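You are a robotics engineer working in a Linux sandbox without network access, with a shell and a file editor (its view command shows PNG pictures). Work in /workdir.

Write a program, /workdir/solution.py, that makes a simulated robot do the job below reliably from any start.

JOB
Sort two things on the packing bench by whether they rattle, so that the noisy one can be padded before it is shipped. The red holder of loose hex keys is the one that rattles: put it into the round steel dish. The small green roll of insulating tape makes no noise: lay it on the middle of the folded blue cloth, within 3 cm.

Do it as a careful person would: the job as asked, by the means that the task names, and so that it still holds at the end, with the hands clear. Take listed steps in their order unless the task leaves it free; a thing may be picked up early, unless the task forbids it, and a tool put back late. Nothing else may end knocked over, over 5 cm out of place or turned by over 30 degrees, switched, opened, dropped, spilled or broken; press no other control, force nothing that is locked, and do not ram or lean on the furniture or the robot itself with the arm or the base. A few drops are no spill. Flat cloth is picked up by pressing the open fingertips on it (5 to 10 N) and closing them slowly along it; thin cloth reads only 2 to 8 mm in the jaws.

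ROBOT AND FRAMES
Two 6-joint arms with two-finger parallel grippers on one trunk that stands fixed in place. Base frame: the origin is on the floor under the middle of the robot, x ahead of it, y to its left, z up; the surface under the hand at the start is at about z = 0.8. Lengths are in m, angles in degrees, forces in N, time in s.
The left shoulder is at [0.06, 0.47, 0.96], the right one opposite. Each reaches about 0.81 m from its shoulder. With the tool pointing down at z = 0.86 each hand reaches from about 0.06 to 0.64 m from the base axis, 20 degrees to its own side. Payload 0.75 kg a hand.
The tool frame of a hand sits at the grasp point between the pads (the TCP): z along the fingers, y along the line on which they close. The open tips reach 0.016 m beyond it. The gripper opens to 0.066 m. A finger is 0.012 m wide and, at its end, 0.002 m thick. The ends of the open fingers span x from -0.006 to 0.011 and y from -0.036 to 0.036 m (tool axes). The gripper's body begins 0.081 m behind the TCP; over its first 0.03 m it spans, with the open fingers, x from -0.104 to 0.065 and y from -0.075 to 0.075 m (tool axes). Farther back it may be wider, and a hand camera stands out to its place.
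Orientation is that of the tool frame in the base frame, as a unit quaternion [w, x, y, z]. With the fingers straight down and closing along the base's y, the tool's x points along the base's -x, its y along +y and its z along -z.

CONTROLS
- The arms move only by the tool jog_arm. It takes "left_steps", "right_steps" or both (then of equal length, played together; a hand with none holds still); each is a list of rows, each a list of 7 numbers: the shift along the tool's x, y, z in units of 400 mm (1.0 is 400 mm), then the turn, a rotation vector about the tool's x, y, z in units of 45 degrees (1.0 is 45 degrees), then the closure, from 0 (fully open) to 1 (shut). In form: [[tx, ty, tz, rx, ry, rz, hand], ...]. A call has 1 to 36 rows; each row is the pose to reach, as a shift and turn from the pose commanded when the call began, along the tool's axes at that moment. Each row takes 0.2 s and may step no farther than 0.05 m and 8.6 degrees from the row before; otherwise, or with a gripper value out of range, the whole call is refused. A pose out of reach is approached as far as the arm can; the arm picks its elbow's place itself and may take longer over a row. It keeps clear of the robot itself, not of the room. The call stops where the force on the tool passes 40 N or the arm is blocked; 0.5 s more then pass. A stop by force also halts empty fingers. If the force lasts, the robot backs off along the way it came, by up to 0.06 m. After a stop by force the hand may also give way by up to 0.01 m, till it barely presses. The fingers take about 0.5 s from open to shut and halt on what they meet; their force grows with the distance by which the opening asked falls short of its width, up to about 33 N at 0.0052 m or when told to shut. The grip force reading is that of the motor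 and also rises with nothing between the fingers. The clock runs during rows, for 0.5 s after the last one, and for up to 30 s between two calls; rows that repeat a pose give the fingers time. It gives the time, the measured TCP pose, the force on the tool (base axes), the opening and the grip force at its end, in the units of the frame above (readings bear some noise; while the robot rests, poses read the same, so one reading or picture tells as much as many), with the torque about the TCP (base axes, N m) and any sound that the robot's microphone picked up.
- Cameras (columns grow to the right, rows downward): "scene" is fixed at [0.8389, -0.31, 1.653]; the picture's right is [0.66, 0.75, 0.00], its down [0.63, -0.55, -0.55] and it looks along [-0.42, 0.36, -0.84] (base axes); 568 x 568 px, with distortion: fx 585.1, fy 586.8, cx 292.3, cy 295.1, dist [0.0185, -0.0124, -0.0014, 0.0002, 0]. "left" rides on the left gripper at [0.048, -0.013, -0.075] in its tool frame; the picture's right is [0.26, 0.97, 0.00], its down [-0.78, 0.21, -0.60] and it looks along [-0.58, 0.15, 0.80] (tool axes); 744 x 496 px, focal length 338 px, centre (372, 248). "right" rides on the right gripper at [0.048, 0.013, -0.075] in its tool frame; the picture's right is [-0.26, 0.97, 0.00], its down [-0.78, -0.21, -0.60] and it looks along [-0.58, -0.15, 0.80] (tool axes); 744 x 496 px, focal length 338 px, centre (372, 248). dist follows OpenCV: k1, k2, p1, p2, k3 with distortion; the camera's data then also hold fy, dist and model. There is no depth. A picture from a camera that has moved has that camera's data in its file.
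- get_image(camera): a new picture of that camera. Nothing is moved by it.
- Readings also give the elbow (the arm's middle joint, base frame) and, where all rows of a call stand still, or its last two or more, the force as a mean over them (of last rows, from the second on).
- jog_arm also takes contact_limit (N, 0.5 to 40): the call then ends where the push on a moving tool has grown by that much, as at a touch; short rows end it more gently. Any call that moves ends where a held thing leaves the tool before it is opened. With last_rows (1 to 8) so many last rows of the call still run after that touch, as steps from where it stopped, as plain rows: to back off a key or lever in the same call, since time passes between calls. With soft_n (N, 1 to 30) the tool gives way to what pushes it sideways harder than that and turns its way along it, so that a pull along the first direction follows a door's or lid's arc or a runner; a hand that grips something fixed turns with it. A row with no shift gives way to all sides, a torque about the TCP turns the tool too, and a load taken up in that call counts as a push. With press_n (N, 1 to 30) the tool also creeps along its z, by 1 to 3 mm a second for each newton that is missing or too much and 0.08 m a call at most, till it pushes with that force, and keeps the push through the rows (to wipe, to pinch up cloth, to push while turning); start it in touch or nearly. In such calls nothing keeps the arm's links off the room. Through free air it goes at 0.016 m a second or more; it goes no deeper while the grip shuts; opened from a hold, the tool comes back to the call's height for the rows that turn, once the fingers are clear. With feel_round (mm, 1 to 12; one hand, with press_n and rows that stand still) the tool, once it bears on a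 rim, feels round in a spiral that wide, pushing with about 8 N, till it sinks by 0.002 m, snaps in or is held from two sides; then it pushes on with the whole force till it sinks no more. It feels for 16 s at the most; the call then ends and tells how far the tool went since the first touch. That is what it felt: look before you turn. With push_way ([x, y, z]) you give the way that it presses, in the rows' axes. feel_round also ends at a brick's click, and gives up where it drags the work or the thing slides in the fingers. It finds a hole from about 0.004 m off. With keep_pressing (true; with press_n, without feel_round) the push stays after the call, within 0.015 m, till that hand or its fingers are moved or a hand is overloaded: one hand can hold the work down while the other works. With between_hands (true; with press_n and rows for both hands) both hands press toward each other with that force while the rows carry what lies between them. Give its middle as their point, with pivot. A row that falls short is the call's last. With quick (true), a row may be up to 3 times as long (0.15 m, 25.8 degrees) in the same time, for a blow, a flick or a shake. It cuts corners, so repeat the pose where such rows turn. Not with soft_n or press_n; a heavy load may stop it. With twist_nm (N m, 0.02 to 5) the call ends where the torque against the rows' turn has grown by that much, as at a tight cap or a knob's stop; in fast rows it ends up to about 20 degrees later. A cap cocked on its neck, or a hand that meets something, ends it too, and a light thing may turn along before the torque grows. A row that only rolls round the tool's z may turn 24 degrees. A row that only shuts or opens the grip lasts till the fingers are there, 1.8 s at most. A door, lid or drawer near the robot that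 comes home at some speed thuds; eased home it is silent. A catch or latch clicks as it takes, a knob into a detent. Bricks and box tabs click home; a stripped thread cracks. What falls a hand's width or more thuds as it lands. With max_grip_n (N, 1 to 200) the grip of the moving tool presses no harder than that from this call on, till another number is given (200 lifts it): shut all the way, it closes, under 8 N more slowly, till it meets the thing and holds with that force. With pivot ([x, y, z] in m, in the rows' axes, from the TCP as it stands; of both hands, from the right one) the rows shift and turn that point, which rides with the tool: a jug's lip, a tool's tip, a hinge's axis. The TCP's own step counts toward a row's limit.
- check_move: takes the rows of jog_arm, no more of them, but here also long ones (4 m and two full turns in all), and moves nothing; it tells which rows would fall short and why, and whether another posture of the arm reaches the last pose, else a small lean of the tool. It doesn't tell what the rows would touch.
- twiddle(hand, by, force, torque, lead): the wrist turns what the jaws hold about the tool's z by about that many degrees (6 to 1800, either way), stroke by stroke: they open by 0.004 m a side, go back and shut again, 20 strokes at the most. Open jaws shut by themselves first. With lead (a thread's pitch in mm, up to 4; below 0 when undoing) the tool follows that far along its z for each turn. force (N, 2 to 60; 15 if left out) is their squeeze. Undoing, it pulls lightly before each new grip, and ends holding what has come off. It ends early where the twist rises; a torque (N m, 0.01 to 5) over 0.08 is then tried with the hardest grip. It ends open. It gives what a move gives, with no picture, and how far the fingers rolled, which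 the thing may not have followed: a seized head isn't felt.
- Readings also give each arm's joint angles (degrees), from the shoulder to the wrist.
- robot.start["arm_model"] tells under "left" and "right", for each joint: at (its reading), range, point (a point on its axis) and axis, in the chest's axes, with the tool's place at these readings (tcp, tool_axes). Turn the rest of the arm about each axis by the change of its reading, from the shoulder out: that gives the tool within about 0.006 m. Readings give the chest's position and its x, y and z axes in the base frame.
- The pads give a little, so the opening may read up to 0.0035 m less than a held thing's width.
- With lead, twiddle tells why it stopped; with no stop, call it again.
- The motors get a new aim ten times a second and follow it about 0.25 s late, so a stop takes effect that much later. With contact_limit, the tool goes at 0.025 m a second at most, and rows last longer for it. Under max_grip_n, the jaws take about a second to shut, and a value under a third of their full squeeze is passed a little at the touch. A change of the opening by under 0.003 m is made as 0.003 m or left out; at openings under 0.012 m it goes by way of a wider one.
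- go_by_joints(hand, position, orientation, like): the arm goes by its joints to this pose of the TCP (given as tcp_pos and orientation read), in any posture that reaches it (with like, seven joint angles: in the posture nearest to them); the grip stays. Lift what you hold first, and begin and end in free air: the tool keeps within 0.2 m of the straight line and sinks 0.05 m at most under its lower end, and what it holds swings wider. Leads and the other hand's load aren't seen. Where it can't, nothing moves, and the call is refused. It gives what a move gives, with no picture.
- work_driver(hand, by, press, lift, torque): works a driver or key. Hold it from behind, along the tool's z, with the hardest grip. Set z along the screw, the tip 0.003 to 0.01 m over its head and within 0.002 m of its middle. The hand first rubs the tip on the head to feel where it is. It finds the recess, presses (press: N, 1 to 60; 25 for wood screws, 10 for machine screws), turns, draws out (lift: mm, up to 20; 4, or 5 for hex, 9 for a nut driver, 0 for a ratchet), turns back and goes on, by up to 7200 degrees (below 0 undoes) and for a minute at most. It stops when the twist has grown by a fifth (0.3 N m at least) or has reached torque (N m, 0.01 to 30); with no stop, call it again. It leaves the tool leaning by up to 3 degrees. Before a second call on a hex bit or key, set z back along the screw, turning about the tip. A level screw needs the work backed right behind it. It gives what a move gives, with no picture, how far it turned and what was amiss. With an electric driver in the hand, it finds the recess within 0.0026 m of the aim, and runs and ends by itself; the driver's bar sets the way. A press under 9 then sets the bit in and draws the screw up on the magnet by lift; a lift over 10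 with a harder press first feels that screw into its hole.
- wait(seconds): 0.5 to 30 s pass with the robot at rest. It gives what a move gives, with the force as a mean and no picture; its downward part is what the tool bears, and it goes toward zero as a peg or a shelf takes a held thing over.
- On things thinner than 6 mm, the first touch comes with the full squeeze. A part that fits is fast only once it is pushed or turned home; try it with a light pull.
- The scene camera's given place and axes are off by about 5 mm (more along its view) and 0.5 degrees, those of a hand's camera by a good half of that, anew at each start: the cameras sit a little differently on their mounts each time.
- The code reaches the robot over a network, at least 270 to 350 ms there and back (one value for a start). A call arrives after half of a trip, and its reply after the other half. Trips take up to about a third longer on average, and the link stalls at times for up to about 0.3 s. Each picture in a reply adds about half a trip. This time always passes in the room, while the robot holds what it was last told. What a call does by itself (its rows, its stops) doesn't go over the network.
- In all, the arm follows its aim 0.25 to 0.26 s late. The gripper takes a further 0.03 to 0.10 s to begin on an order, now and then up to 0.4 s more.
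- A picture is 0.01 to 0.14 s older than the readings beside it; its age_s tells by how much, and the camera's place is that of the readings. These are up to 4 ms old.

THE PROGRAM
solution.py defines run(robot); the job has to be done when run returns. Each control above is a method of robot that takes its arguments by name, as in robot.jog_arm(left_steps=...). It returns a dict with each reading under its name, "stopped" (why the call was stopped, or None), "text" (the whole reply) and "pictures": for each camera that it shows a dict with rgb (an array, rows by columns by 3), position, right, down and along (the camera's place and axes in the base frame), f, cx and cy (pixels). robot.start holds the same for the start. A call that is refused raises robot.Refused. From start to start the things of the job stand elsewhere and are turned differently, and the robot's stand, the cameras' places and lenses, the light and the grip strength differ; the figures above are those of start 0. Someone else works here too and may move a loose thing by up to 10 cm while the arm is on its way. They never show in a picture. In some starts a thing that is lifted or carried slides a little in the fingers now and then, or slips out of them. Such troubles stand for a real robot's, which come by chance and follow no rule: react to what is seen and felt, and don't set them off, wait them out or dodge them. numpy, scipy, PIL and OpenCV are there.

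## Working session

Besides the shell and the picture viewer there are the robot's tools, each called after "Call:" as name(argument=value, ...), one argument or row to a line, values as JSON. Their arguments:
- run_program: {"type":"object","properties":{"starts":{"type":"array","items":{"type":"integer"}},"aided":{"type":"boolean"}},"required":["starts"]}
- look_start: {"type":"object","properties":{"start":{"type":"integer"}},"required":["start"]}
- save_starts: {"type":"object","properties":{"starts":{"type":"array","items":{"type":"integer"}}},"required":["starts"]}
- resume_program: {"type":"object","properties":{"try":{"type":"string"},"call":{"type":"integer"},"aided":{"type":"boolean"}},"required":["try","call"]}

Start 0 reads:
time_s: 0.0
left_tcp_pos: [0.3173, 0.1577, 1.0278]
left_orientation: [-0.003, 0.0, 1.0, 0.005]
left_ft_force: [1.4, -0.1, -0.2]
left_ft_torque: [0.07, -0.01, -0.03]
left_gripper_width: 0.0659
left_gripper_force: 0.0
left_joint angles: [50.5, 9.4, 0.0, 84.1, 0.0, 87.2, 50.5]
left_elbow: [0.1292, 0.3869, 1.2461]
right_tcp_pos: [0.3217, -0.1472, 1.0492]
right_orientation: [-0.003, -0.001, 1.0, -0.005]
right_ft_force: [0.1, -0.1, 0.3]
right_ft_torque: [0.06, -0.01, -0.03]
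right_gripper_width: 0.0659
right_gripper_force: 0.1
right_joint angles: [51.0, 11.5, 0.0, 77.2, 0.0, 92.1, 50.8]
right_elbow: [0.1341, -0.378, 1.2419]
chest position: [-0.0, 0.0, 0.96]
chest axes: [[1.0, 0.0, 0.0], [0.0, 1.0, 0.0], [0.0, 0.0, 1.0]]
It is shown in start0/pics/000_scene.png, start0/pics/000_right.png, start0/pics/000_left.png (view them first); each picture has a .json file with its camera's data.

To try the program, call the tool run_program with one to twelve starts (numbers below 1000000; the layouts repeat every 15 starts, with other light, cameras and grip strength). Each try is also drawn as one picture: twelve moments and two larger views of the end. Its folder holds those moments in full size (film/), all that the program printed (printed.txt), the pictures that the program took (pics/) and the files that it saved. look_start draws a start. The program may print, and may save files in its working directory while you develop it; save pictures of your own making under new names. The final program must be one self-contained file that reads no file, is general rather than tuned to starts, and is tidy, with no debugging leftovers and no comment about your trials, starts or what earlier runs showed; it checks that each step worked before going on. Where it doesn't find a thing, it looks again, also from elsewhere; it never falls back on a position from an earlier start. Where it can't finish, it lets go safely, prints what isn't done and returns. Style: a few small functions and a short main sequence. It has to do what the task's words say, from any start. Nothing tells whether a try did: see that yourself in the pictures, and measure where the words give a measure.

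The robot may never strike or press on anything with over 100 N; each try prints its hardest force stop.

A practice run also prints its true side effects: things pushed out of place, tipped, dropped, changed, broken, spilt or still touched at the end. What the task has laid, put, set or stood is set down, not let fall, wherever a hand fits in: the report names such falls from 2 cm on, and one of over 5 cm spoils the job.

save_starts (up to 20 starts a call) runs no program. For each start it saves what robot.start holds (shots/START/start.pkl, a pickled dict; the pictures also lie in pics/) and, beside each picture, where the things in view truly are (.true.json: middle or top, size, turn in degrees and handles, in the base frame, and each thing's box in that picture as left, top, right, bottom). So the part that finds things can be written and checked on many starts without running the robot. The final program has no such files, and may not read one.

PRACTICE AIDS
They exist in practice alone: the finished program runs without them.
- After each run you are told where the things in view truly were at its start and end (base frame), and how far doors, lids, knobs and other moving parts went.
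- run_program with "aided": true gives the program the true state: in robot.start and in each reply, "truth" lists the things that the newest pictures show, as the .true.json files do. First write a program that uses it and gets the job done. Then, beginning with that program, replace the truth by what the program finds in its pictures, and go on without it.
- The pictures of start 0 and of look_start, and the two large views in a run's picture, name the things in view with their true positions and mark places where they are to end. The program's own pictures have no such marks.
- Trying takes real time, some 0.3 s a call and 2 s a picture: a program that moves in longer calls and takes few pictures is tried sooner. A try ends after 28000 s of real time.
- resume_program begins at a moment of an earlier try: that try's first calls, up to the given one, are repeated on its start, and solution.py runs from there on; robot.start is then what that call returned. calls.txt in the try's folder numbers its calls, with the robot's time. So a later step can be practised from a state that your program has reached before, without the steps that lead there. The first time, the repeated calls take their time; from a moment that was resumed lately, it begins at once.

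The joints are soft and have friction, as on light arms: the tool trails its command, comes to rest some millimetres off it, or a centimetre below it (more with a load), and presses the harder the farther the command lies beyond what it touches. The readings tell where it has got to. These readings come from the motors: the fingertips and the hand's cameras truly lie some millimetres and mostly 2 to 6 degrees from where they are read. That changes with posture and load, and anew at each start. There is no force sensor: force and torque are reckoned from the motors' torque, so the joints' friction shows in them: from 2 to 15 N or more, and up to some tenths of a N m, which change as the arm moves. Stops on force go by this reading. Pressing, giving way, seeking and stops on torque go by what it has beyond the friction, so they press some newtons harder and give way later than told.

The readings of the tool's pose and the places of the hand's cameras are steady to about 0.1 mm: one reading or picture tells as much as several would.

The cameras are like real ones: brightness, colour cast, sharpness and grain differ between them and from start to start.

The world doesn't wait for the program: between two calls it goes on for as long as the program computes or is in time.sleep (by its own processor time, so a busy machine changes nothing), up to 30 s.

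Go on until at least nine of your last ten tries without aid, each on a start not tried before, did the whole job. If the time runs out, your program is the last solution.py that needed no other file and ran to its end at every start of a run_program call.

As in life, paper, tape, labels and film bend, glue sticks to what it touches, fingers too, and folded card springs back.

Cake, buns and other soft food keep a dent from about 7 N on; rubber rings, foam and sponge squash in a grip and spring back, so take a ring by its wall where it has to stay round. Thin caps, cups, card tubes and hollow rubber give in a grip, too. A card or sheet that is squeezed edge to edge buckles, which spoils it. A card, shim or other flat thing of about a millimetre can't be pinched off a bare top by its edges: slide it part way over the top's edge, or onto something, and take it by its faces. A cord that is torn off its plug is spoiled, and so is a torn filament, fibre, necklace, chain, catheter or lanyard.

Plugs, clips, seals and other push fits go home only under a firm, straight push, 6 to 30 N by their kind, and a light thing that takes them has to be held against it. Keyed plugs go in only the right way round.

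```bash
cd /workdir; ls -laR . | head -60; cat start0/pics/*.json; nproc; python3 -V
```

```text
.:
total 16
drwxr-xr-x  4 agent agent 4096 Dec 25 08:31 .
drwxr-xr-x 22 root  root  4096 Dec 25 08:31 ..
drwxr-xr-x  2 agent agent 4096 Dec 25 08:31 pics
drwxr-xr-x  3 agent agent 4096 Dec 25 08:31 start0

./pics:
total 8
drwxr-xr-x 2 agent agent 4096 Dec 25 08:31 .
drwxr-xr-x 4 agent agent 4096 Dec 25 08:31 ..

./start0:
total 12
drwxr-xr-x 3 agent agent 4096 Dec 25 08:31 .
drwxr-xr-x 4 agent agent 4096 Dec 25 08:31 ..
drwxr-xr-x 2 agent agent 4096 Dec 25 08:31 pics

./start0/pics:
total 1500
drwxr-xr-x 2 agent agent   4096 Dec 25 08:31 .
drwxr-xr-x 3 agent agent   4096 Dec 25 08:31 ..
-rw-r--r-- 1 agent agent    198 Jan  1  1970 000_left.json
-rw-r--r-- 1 agent agent 543734 Jan  1  1970 000_left.png
-rw-r--r-- 1 agent agent    198 Jan  1  1970 000_right.json
-rw-r--r-- 1 agent agent 522360 Jan  1  1970 000_right.png
-rw-r--r-- 1 agent agent    274 Jan  1  1970 000_scene.json
-rw-r--r-- 1 agent agent 444844 Jan  1  1970 000_scene.png
{"position": [0.2696, 0.1433, 1.1027], "right": [-0.2564, 0.9665, 0.0102], "down": [0.7803, 0.2007, 0.5923], "along": [0.5704, 0.1598, -0.8056], "f": 337.6, "cx": 372.0, "cy": 248.0, "age_s": 0.042}{"position": [0.2741, -0.134, 1.1241], "right": [0.2535, 0.9672, -0.013], "down": [0.7808, -0.1967, 0.5929], "along": [0.5709, -0.1605, -0.8051], "f": 337.6, "cx": 372.0, "cy": 248.0, "age_s": 0.02}{"position": [0.8389, -0.31, 1.653], "right": [0.6558, 0.7549, 0.0], "down": [0.6304, -0.5477, -0.5501], "along": [-0.4153, 0.3608, -0.8351], "f": 585.1, "cx": 292.3, "cy": 295.1, "fy": 586.8, "dist": [0.0185, -0.0124, -0.0014, 0.0002, 0], "model": "radial", "age_s": 0.039}2
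Python 3.13.15
```

View /workdir/start0/pics/000_scene.png

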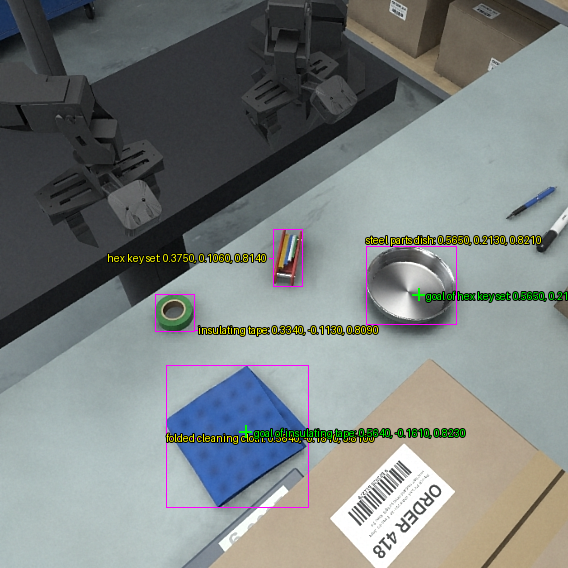

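View /workdir/start0/pics/000_right.png

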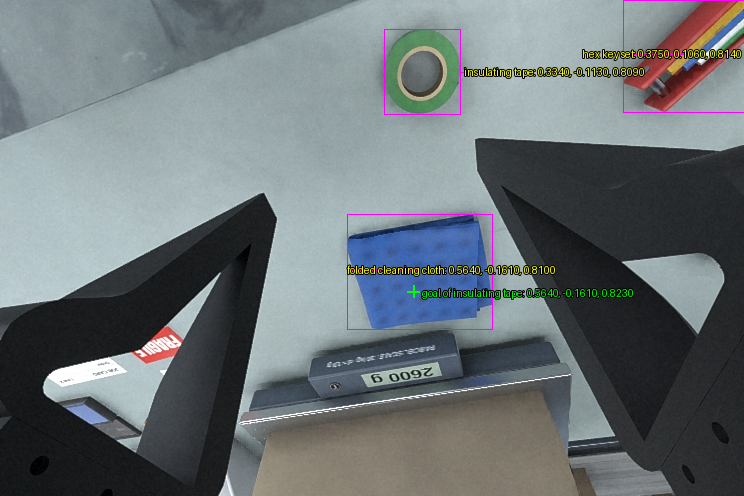

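View /workdir/start0/pics/000_left.png

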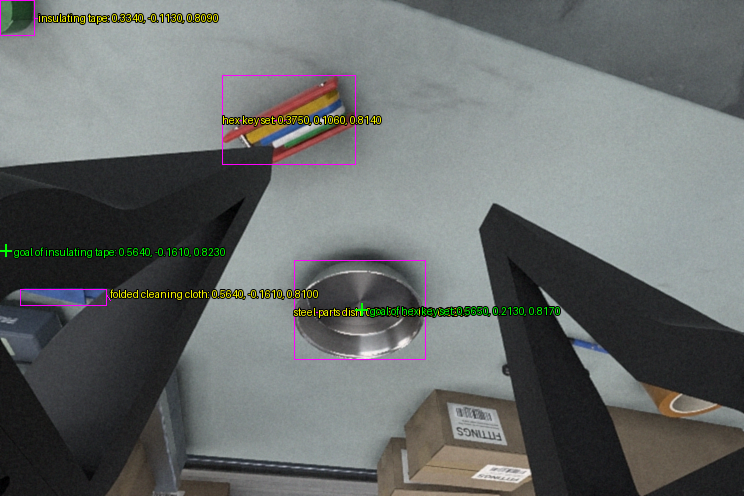

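Call:
save_starts(
  starts=[0,1,2,3,4,5,6,7,8,9,10,11,12,13,14,15,16,17,18,19],
)

```text
shots/0: start.pkl, pics/000_scene.true.json, pics/000_right.true.json, pics/000_left.true.json
shots/1: start.pkl, pics/000_scene.true.json, pics/000_right.true.json, pics/000_left.true.json
shots/2: start.pkl, pics/000_scene.true.json, pics/000_right.true.json, pics/000_left.true.json
shots/3: start.pkl, pics/000_scene.true.json, pics/000_right.true.json, pics/000_left.true.json
shots/4: start.pkl, pics/000_scene.true.json, pics/000_right.true.json, pics/000_left.true.json
shots/5: start.pkl, pics/000_scene.true.json, pics/000_right.true.json, pics/000_left.true.json
shots/6: start.pkl, pics/000_scene.true.json, pics/000_right.true.json, pics/000_left.true.json
shots/7: start.pkl, pics/000_scene.true.json, pics/000_right.true.json, pics/000_left.true.json
shots/8: start.pkl, pics/000_scene.true.json, pics/000_right.true.json, pics/000_left.true.json
shots/9: start.pkl, pics/000_scene.true.json, pics/000_right.true.json, pics/000_left.true.json
shots/10: start.pkl, pics/000_scene.true.json, pics/000_right.true.json, pics/000_left.true.json
shots/11: start.pkl, pics/000_scene.true.json, pics/000_right.true.json, pics/000_left.true.json
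shots/12: start.pkl, pics/000_scene.true.json, pics/000_right.true.json, pics/000_left.true.json
shots/13: start.pkl, pics/000_scene.true.json, pics/000_right.true.json, pics/000_left.true.json
shots/14: start.pkl, pics/000_scene.true.json, pics/000_right.true.json, pics/000_left.true.json
shots/15: start.pkl, pics/000_scene.true.json, pics/000_right.true.json, pics/000_left.true.json
shots/16: start.pkl, pics/000_scene.true.json, pics/000_right.true.json, pics/000_left.true.json
shots/17: start.pkl, pics/000_scene.true.json, pics/000_right.true.json, pics/000_left.true.json
shots/18: start.pkl, pics/000_scene.true.json, pics/000_right.true.json, pics/000_left.true.json
shots/19: start.pkl, pics/000_scene.true.json, pics/000_right.true.json, pics/000_left.true.json
```

```bash
cd /workdir; ls shots/0 shots/0/pics; cat shots/0/pics/000_scene.true.json; echo; python3 -c "
import pickle,pprint
s=pickle.load(open('shots/0/start.pkl','rb'))
for k,v in s.items():
    if k=='pictures':
        for c,p in v.items(): print(c,{a:(b if a!='rgb' else b.shape) for a,b in p.items()})
    else: print(k, v)
"
python3 -c "
from PIL import Image
for name,rng in (('a',range(0,9)),('b',range(9,18))):
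    M=Image.new('RGB',(568*3,568*3))
    for j,i in enumerate(rng):
        M.paste(Image.open(f'shots/{i}/pics/000_scene.png'),(568*(j%3),568*(j//3)))
    M.save(f'/tmp/m_{name}.png')
"
```

```text
shots/0:
pics
start.pkl

shots/0/pics:
000_left.json
000_left.png
000_left.true.json
000_right.json
000_right.png
000_right.true.json
000_scene.json
000_scene.png
000_scene.true.json
{"time_s": 0.0, "things": [{"name": "hex key set", "centre": [0.375, 0.106, 0.814], "size": [0.105, 0.036, 0.028], "yaw": -51.0, "tilt": 0, "foot_top_z": [0.8, 0.828], "box": [273, 229, 302, 286]}, {"name": "steel parts dish", "centre": [0.565, 0.213, 0.821], "size": [0.15, 0.146, 0.042], "yaw": -47.0, "tilt": 0, "foot_top_z": [0.8, 0.842], "box": [366, 246, 456, 324]}, {"name": "insulating tape", "centre": [0.334, -0.113, 0.809], "size": [0.062, 0.062, 0.019], "yaw": 151.0, "tilt": 0, "foot_top_z": [0.8, 0.819], "box": [155, 294, 194, 331]}, {"name": "folded cleaning cloth", "centre": [0.564, -0.161, 0.81], "size": [0.161, 0.168, 0.02], "yaw": 175.0, "tilt": 0, "foot_top_z": [0.8, 0.82], "box": [166, 365, 308, 507]}]}
stopped None
text time_s: 0.0
left_tcp_pos: [0.3173, 0.1577, 1.0278]
left_orientation: [-0.003, 0.0, 1.0, 0.005]
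left_ft_force: [1.4, -0.1, -0.2]
left_ft_torque: [0.07, -0.01, -0.03]
left_gripper_width: 0.0659
left_gripper_force: 0.0
left_joint angles: [50.5, 9.4, 0.0, 84.1, 0.0, 87.2, 50.5]
left_elbow: [0.1292, 0.3869, 1.2461]
right_tcp_pos: [0.3217, -0.1472, 1.0492]
right_orientation: [-0.003, -0.001, 1.0, -0.005]
right_ft_force: [0.1, -0.1, 0.3]
right_ft_torque: [0.06, -0.01, -0.03]
right_gripper_width: 0.0659
right_gripper_force: 0.1
right_joint angles: [51.0, 11.5, 0.0, 77.2, 0.0, 92.1, 50.8]
right_elbow: [0.1341, -0.378, 1.2419]
chest position: [-0.0, 0.0, 0.96]
chest axes: [[1.0, 0.0, 0.0], [0.0, 1.0, 0.0], [0.0, 0.0, 1.0]]
time_s 0.0
left_tcp_pos [0.3173, 0.1577, 1.0278]
left_orientation [-0.003, 0.0, 1.0, 0.005]
left_ft_force [1.4, -0.1, -0.2]
left_ft_torque [0.07, -0.01, -0.03]
left_gripper_width 0.0659
left_gripper_force 0.0
left_joint angles [50.5, 9.4, 0.0, 84.1, 0.0, 87.2, 50.5]
left_elbow [0.1292, 0.3869, 1.2461]
right_tcp_pos [0.3217, -0.1472, 1.0492]
right_orientation [-0.003, -0.001, 1.0, -0.005]
right_ft_force [0.1, -0.1, 0.3]
right_ft_torque [0.06, -0.01, -0.03]
right_gripper_width 0.0659
right_gripper_force 0.1
right_joint angles [51.0, 11.5, 0.0, 77.2, 0.0, 92.1, 50.8]
right_elbow [0.1341, -0.378, 1.2419]
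chest position [-0.0, 0.0, 0.96]
chest axes [[1.0, 0.0, 0.0], [0.0, 1.0, 0.0], [0.0, 0.0, 1.0]]
scene {'position': array([ 0.8389, -0.31  ,  1.653 ]), 'right': array([0.6558, 0.7549, 0.    ]), 'down': array([ 0.6304, -0.5477, -0.5501]), 'along': array([-0.4153,  0.3608, -0.8351]), 'f': 585.1, 'cx': 292.3, 'cy': 295.1, 'fy': 586.8, 'dist': array([ 0.0185, -0.0124, -0.0014,  0.0002,  0.    ]), 'model': 'radial', 'age_s': 0.039, 'rgb': (568, 568, 3)}
right {'position': array([ 0.2741, -0.134 ,  1.1241]), 'right': array([ 0.2535,  0.9672, -0.013 ]), 'down': array([ 0.7808, -0.1967,  0.5929]), 'along': array([ 0.5709, -0.1605, -0.8051]), 'f': 337.6, 'cx': 372.0, 'cy': 248.0, 'age_s': 0.02, 'rgb': (496, 744, 3)}
left {'position': array([0.2696, 0.1433, 1.1027]), 'right': array([-0.2564,  0.9665,  0.0102]), 'down': array([0.7803, 0.2007, 0.5923]), 'along': array([ 0.5704,  0.1598, -0.8056]), 'f': 337.6, 'cx': 372.0, 'cy': 248.0, 'age_s': 0.042, 'rgb': (496, 744, 3)}
arm_model {'left': {'at': [50.52, 9.41, 0.0, 84.14, 0.02, 87.2, 50.48], 'range': [[-175.0, 175.0], [-104.0, 70.0], [0.0, 0.0], [2.0, 178.0], [-175.0, 175.0], [-105.0, 126.0], [-175.0, 175.0]], 'point': [[0.06, 0.47, -0.048], [0.06, 0.47, 0.0], [0.06, 0.47, 0.0], [0.1285, 0.3868, 0.2862], [0.2555, 0.2327, 0.2739], [0.3189, 0.1557, 0.2677], [0.318, 0.1567, 0.1629]], 'axis': [[0.0, 0.0, -1.0], [0.7718, 0.6358, 0.0], [0.0, 0.0, 0.0], [0.7718, 0.6358, 0.0], [-0.6346, 0.7704, 0.0619], [0.7718, 0.6358, -0.0003], [0.0085, -0.0098, 0.9999]], 'slides': [False, False, False, False, False, False, False], 'tcp': [0.3173, 0.1577, 0.0679], 'tool_axes': [[-1.0, -0.0001, 0.0077], [0.0, 1.0, 0.0098], [-0.0077, 0.0098, -0.9999]]}, 'right': {'at': [50.95, 11.52, 0.0, 77.16, 0.01, 92.08, 50.79], 'range': [[-175.0, 175.0], [-104.0, 70.0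], [0.0, 0.0], [2.0, 178.0], [-175.0, 175.0], [-105.0, 126.0], [-175.0, 175.0]], 'point': [[0.06, -0.47, -0.0481], [0.06, -0.47, 0.0], [0.06, -0.47, 0.0], [0.1345, -0.3782, 0.2821], [0.2605, -0.2229, 0.2867], [0.3234, -0.1452, 0.289], [0.3226, -0.1463, 0.1842]], 'axis': [[0.0, 0.0, 1.0], [-0.7766, 0.63, 0.0], [0.0, 0.0, 0.0], [-0.7766, 0.63, 0.0], [0.6298, 0.7764, 0.023], [-0.7766, 0.63, 0.0002], [-0.0085, -0.0102, -0.9999]], 'slides': [False, False, False, False, False, False, False], 'tcp': [0.3218, -0.1473, 0.0892], 'tool_axes': [[-1.0, -0.002, 0.0077], [-0.0021, 0.9999, -0.0102], [-0.0077, -0.0102, -0.9999]]}}
```

View /tmp/m_a.png

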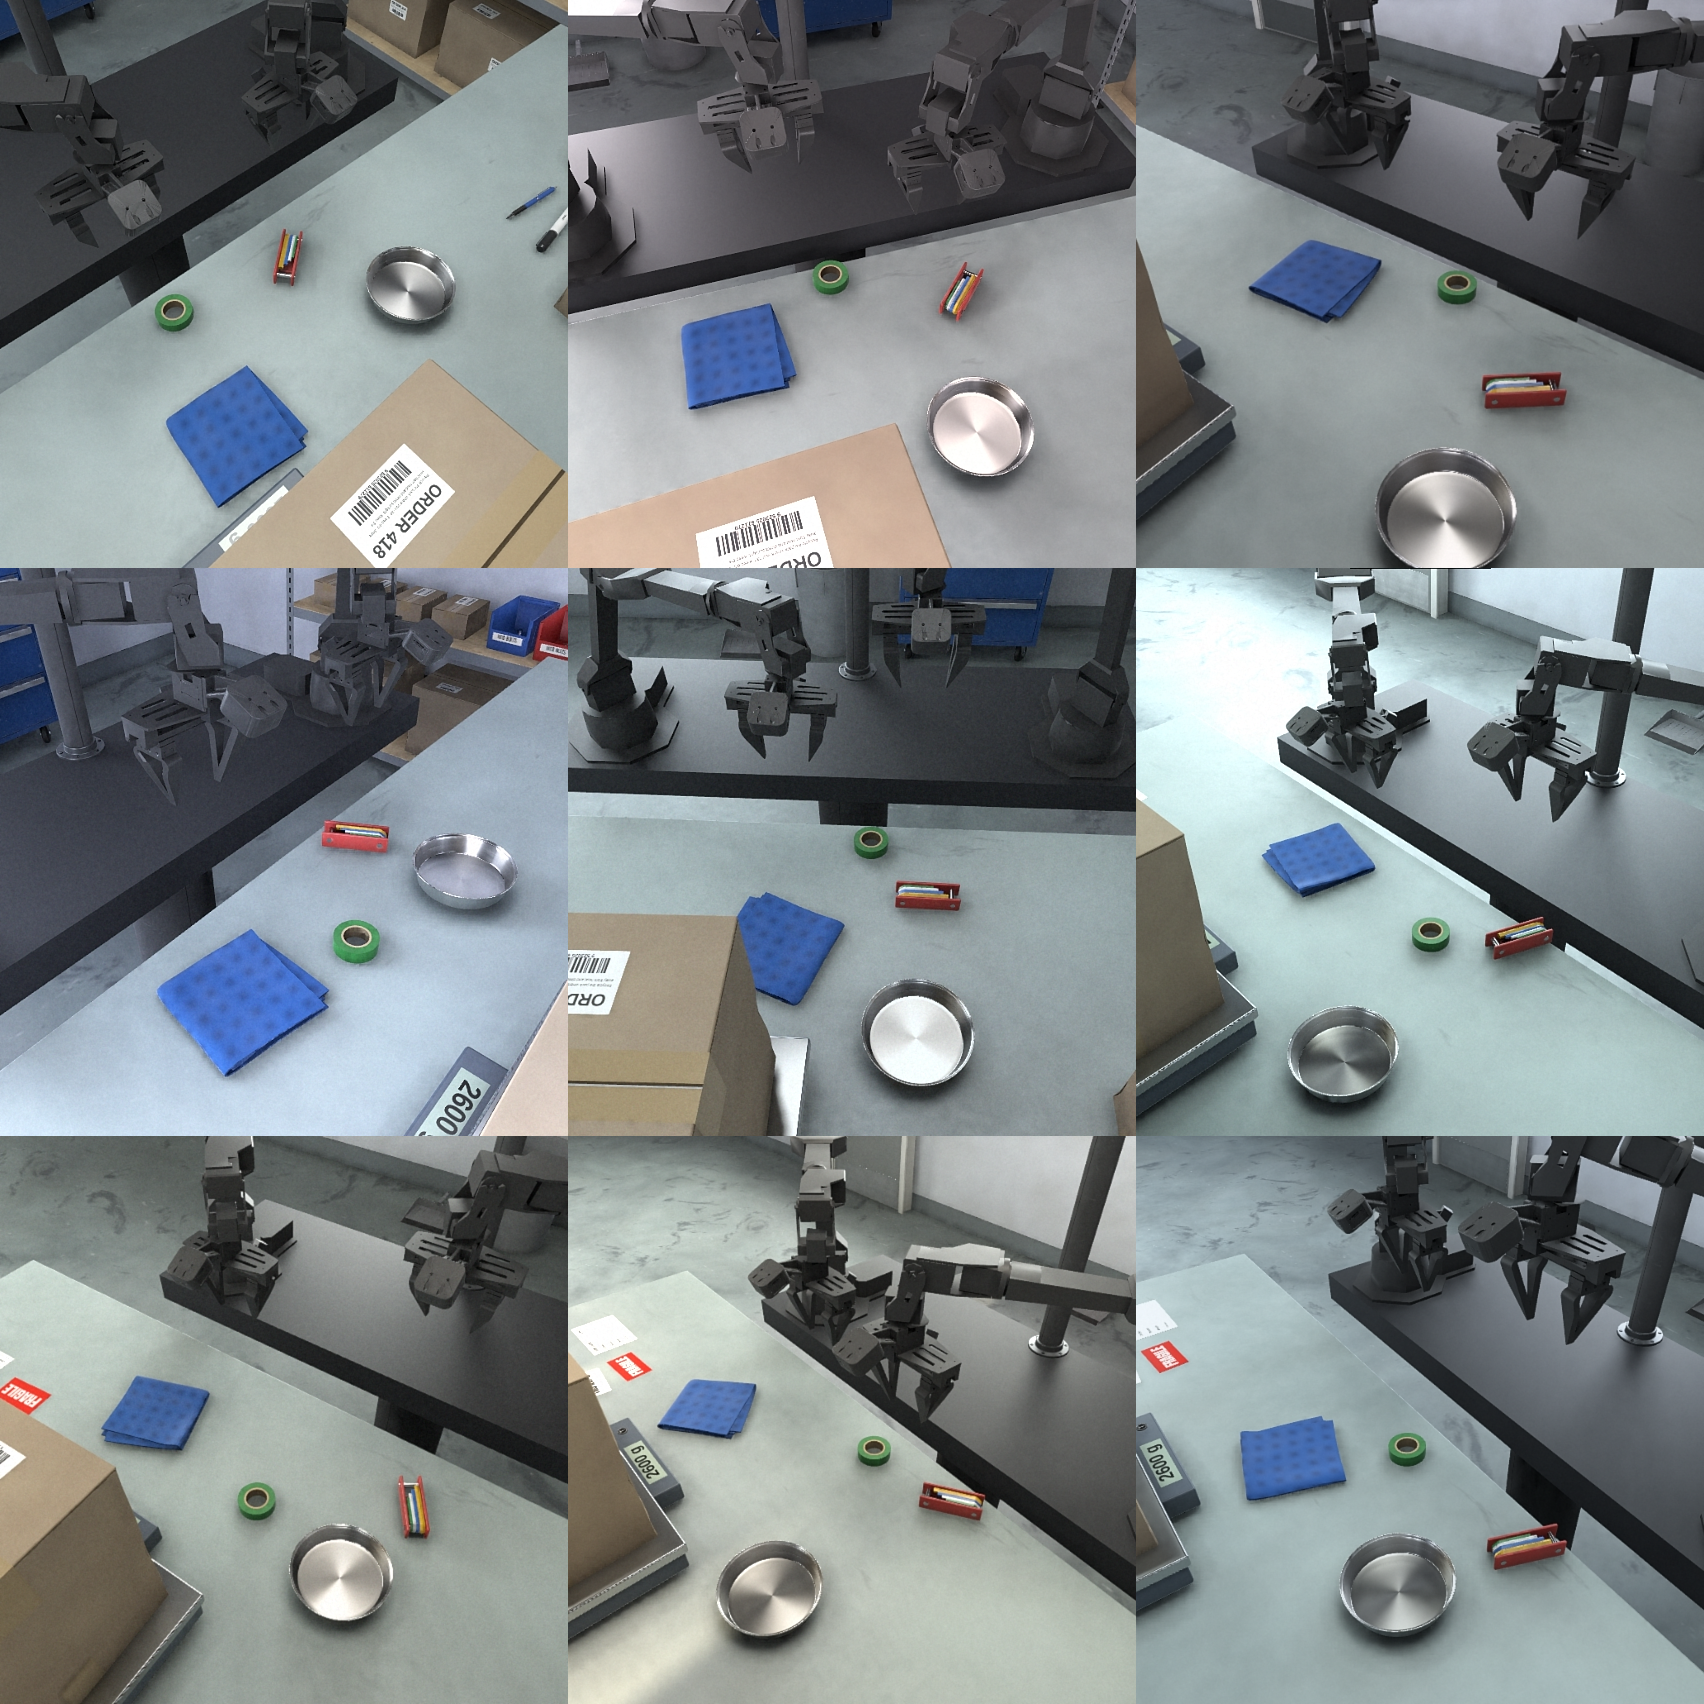

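View /tmp/m_b.png

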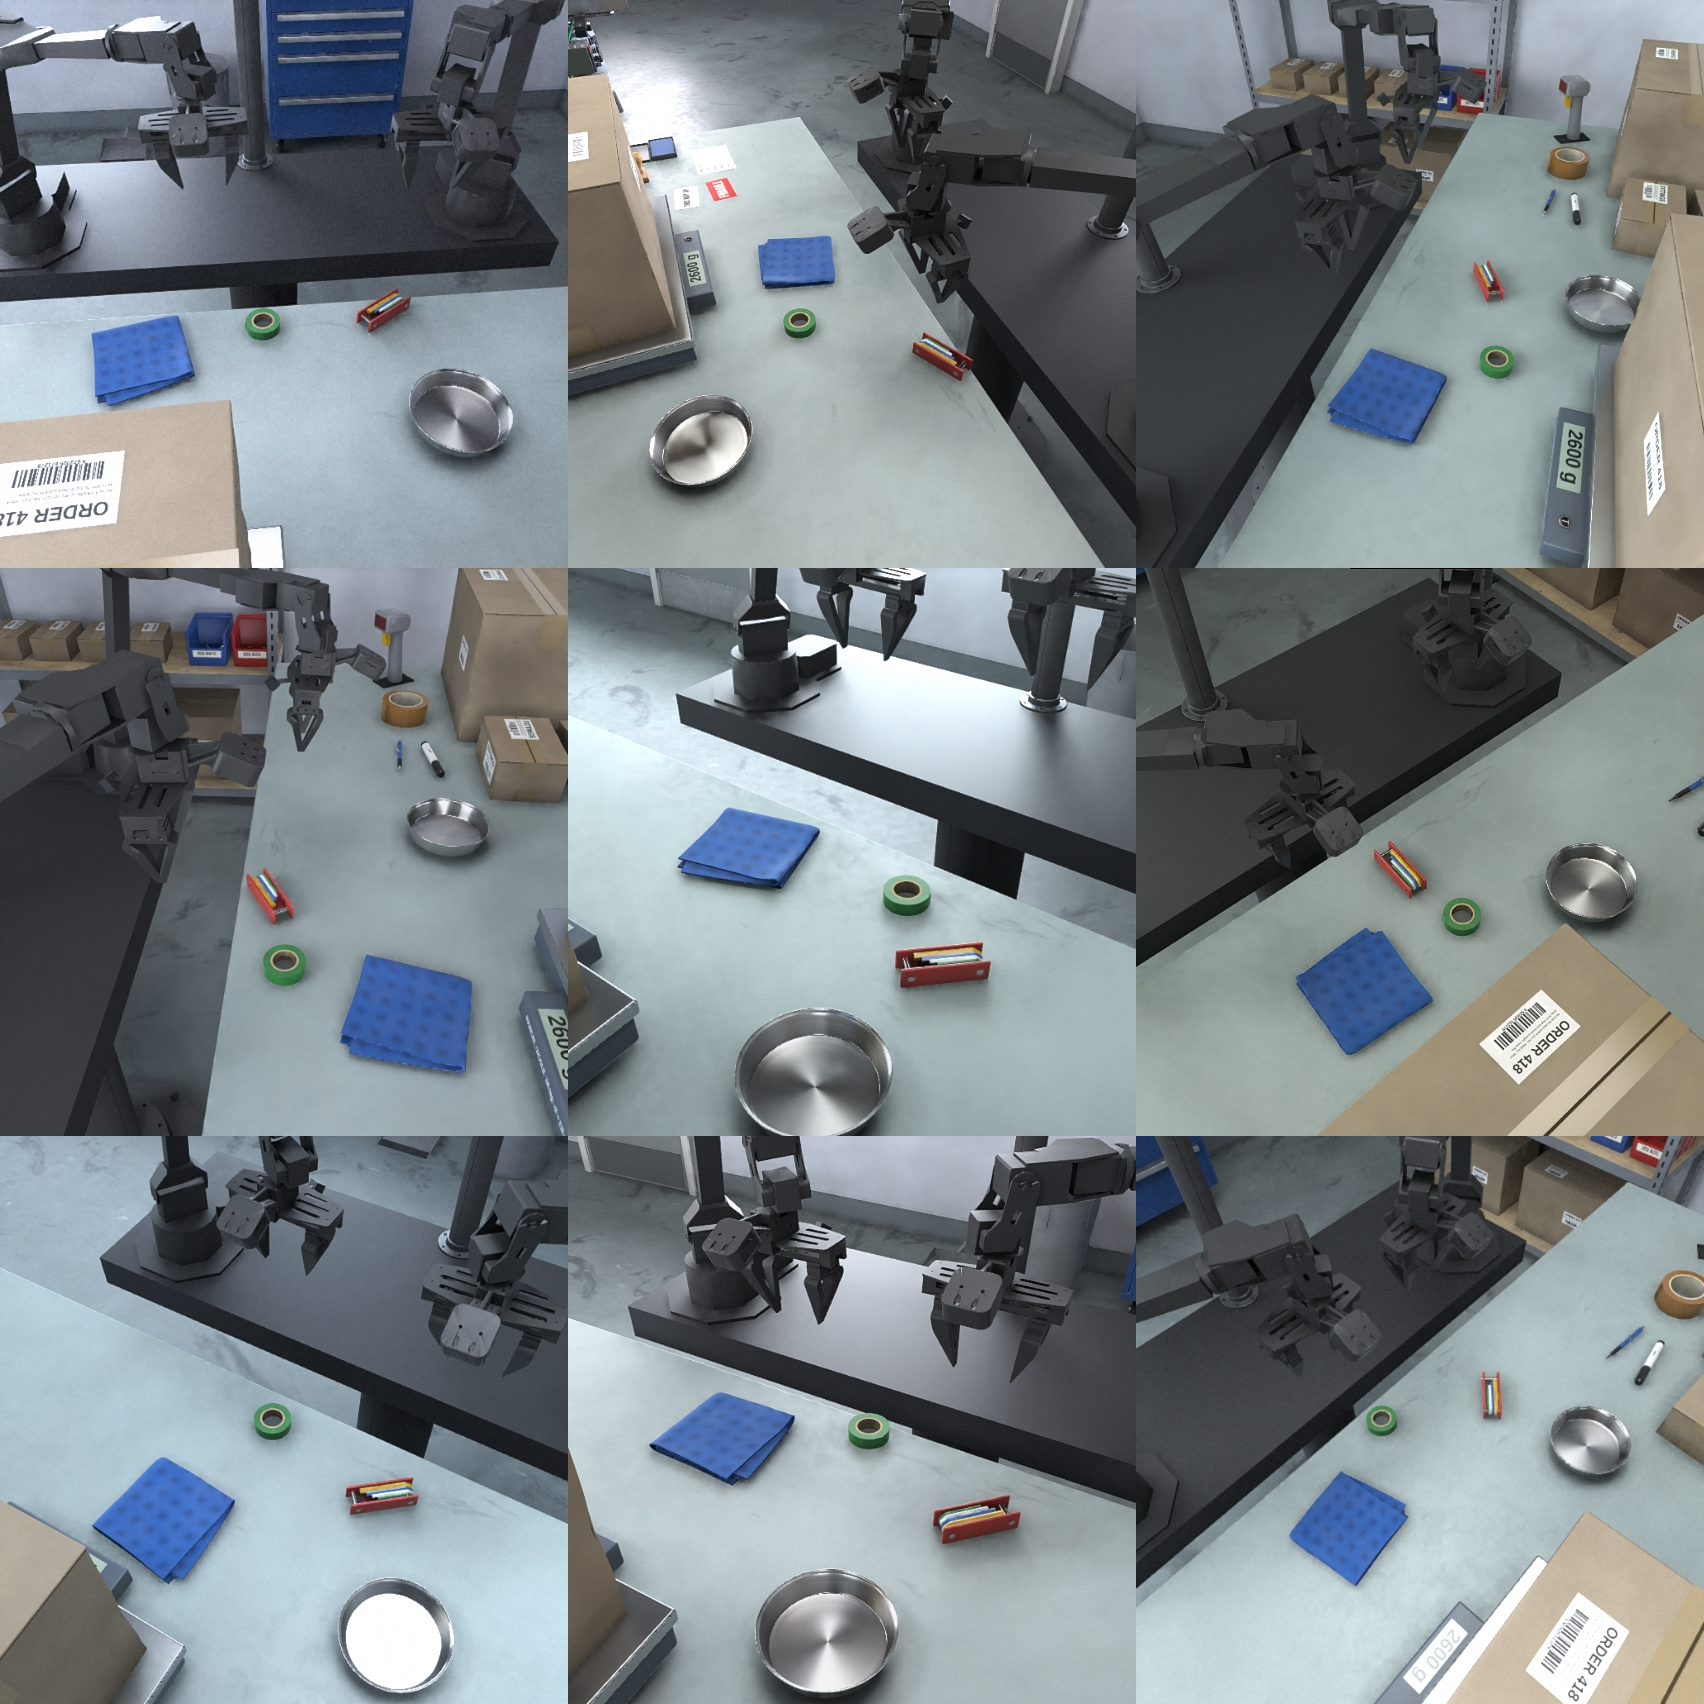

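```bash
cd /workdir; python3 -c "
import json,pickle
for i in range(20):
    s=pickle.load(open(f'shots/{i}/start.pkl','rb'))
    t=json.load(open(f'shots/{i}/pics/000_scene.true.json'))['things']
    print(i,'L',s['left_tcp_pos'],s['left_orientation'],'R',s['right_tcp_pos'],s['right_orientation'],'cam',s['pictures']['scene']['position'],s['pictures']['scene']['f'], s['pictures']['left']['f'], s['chest position'])
    for x in t: print('    ',x['name'][:10],x['centre'],x['size'],x['yaw'],x['foot_top_z'])
"
python3 -c "
from PIL import Image
M=Image.new('RGB',(496*4,331*5))
for j,i in enumerate(range(1,11)):
    for k,c in enumerate(('left','right')):
        n=2*j+k
        M.paste(Image.open(f'shots/{i}/pics/000_{c}.png').resize((496,331)),(496*(n%4),331*(n//4)))
M.save(f'/tmp/m_h.png')
"
```

```text
0 L [0.3173, 0.1577, 1.0278] [-0.003, 0.0, 1.0, 0.005] R [0.3217, -0.1472, 1.0492] [-0.003, -0.001, 1.0, -0.005] cam [ 0.8389 -0.31    1.653 ] 585.1 337.6 [-0.0, 0.0, 0.96]
     hex key se [0.375, 0.106, 0.814] [0.105, 0.036, 0.028] -51.0 [0.8, 0.828]
     steel part [0.565, 0.213, 0.821] [0.15, 0.146, 0.042] -47.0 [0.8, 0.842]
     insulating [0.334, -0.113, 0.809] [0.062, 0.062, 0.019] 151.0 [0.8, 0.819]
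     folded cle [0.564, -0.161, 0.81] [0.161, 0.168, 0.02] 175.0 [0.8, 0.82]
1 L [0.3401, 0.1, 1.0271] [-0.003, 0.0, 1.0, 0.005] R [0.2619, -0.1251, 1.0832] [-0.002, -0.001, 1.0, -0.004] cam [ 0.8809 -0.1793  1.6159] 583.9 337.6 [0.0, -0.0001, 0.9602]
     hex key se [0.353, 0.154, 0.814] [0.105, 0.036, 0.028] 134.0 [0.8, 0.828]
     steel part [0.597, 0.078, 0.821] [0.15, 0.146, 0.042] 138.0 [0.8, 0.842]
     insulating [0.257, -0.053, 0.809] [0.062, 0.062, 0.019] 160.0 [0.8, 0.819]
     folded cle [0.363, -0.236, 0.81] [0.161, 0.168, 0.02] 179.0 [0.8, 0.82]
2 L [0.3208, 0.1508, 1.0279] [-0.003, 0.0, 1.0, 0.005] R [0.3294, -0.1299, 1.0277] [-0.003, 0.0, 1.0, -0.005] cam [0.9289 0.4236 1.4482] 641.9 337.6 [-0.0001, 0.0001, 0.96]
     hex key se [0.399, 0.179, 0.814] [0.105, 0.036, 0.028] 131.0 [0.8, 0.828]
     steel part [0.613, 0.207, 0.821] [0.15, 0.146, 0.042] -151.0 [0.8, 0.842]
     insulating [0.271, -0.017, 0.809] [0.062, 0.062, 0.019] 113.0 [0.8, 0.819]
     folded cle [0.382, -0.21, 0.81] [0.161, 0.168, 0.02] -171.0 [0.8, 0.82]Traceback (most recent call last):
  File "<string>", line 7, in <module>
    for x in t: print('    ',x['name'][:10],x['centre'],x['size'],x['yaw'],x['foot_top_z'])
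                                                        ~^^^^^^^^
KeyError: 'size'
```

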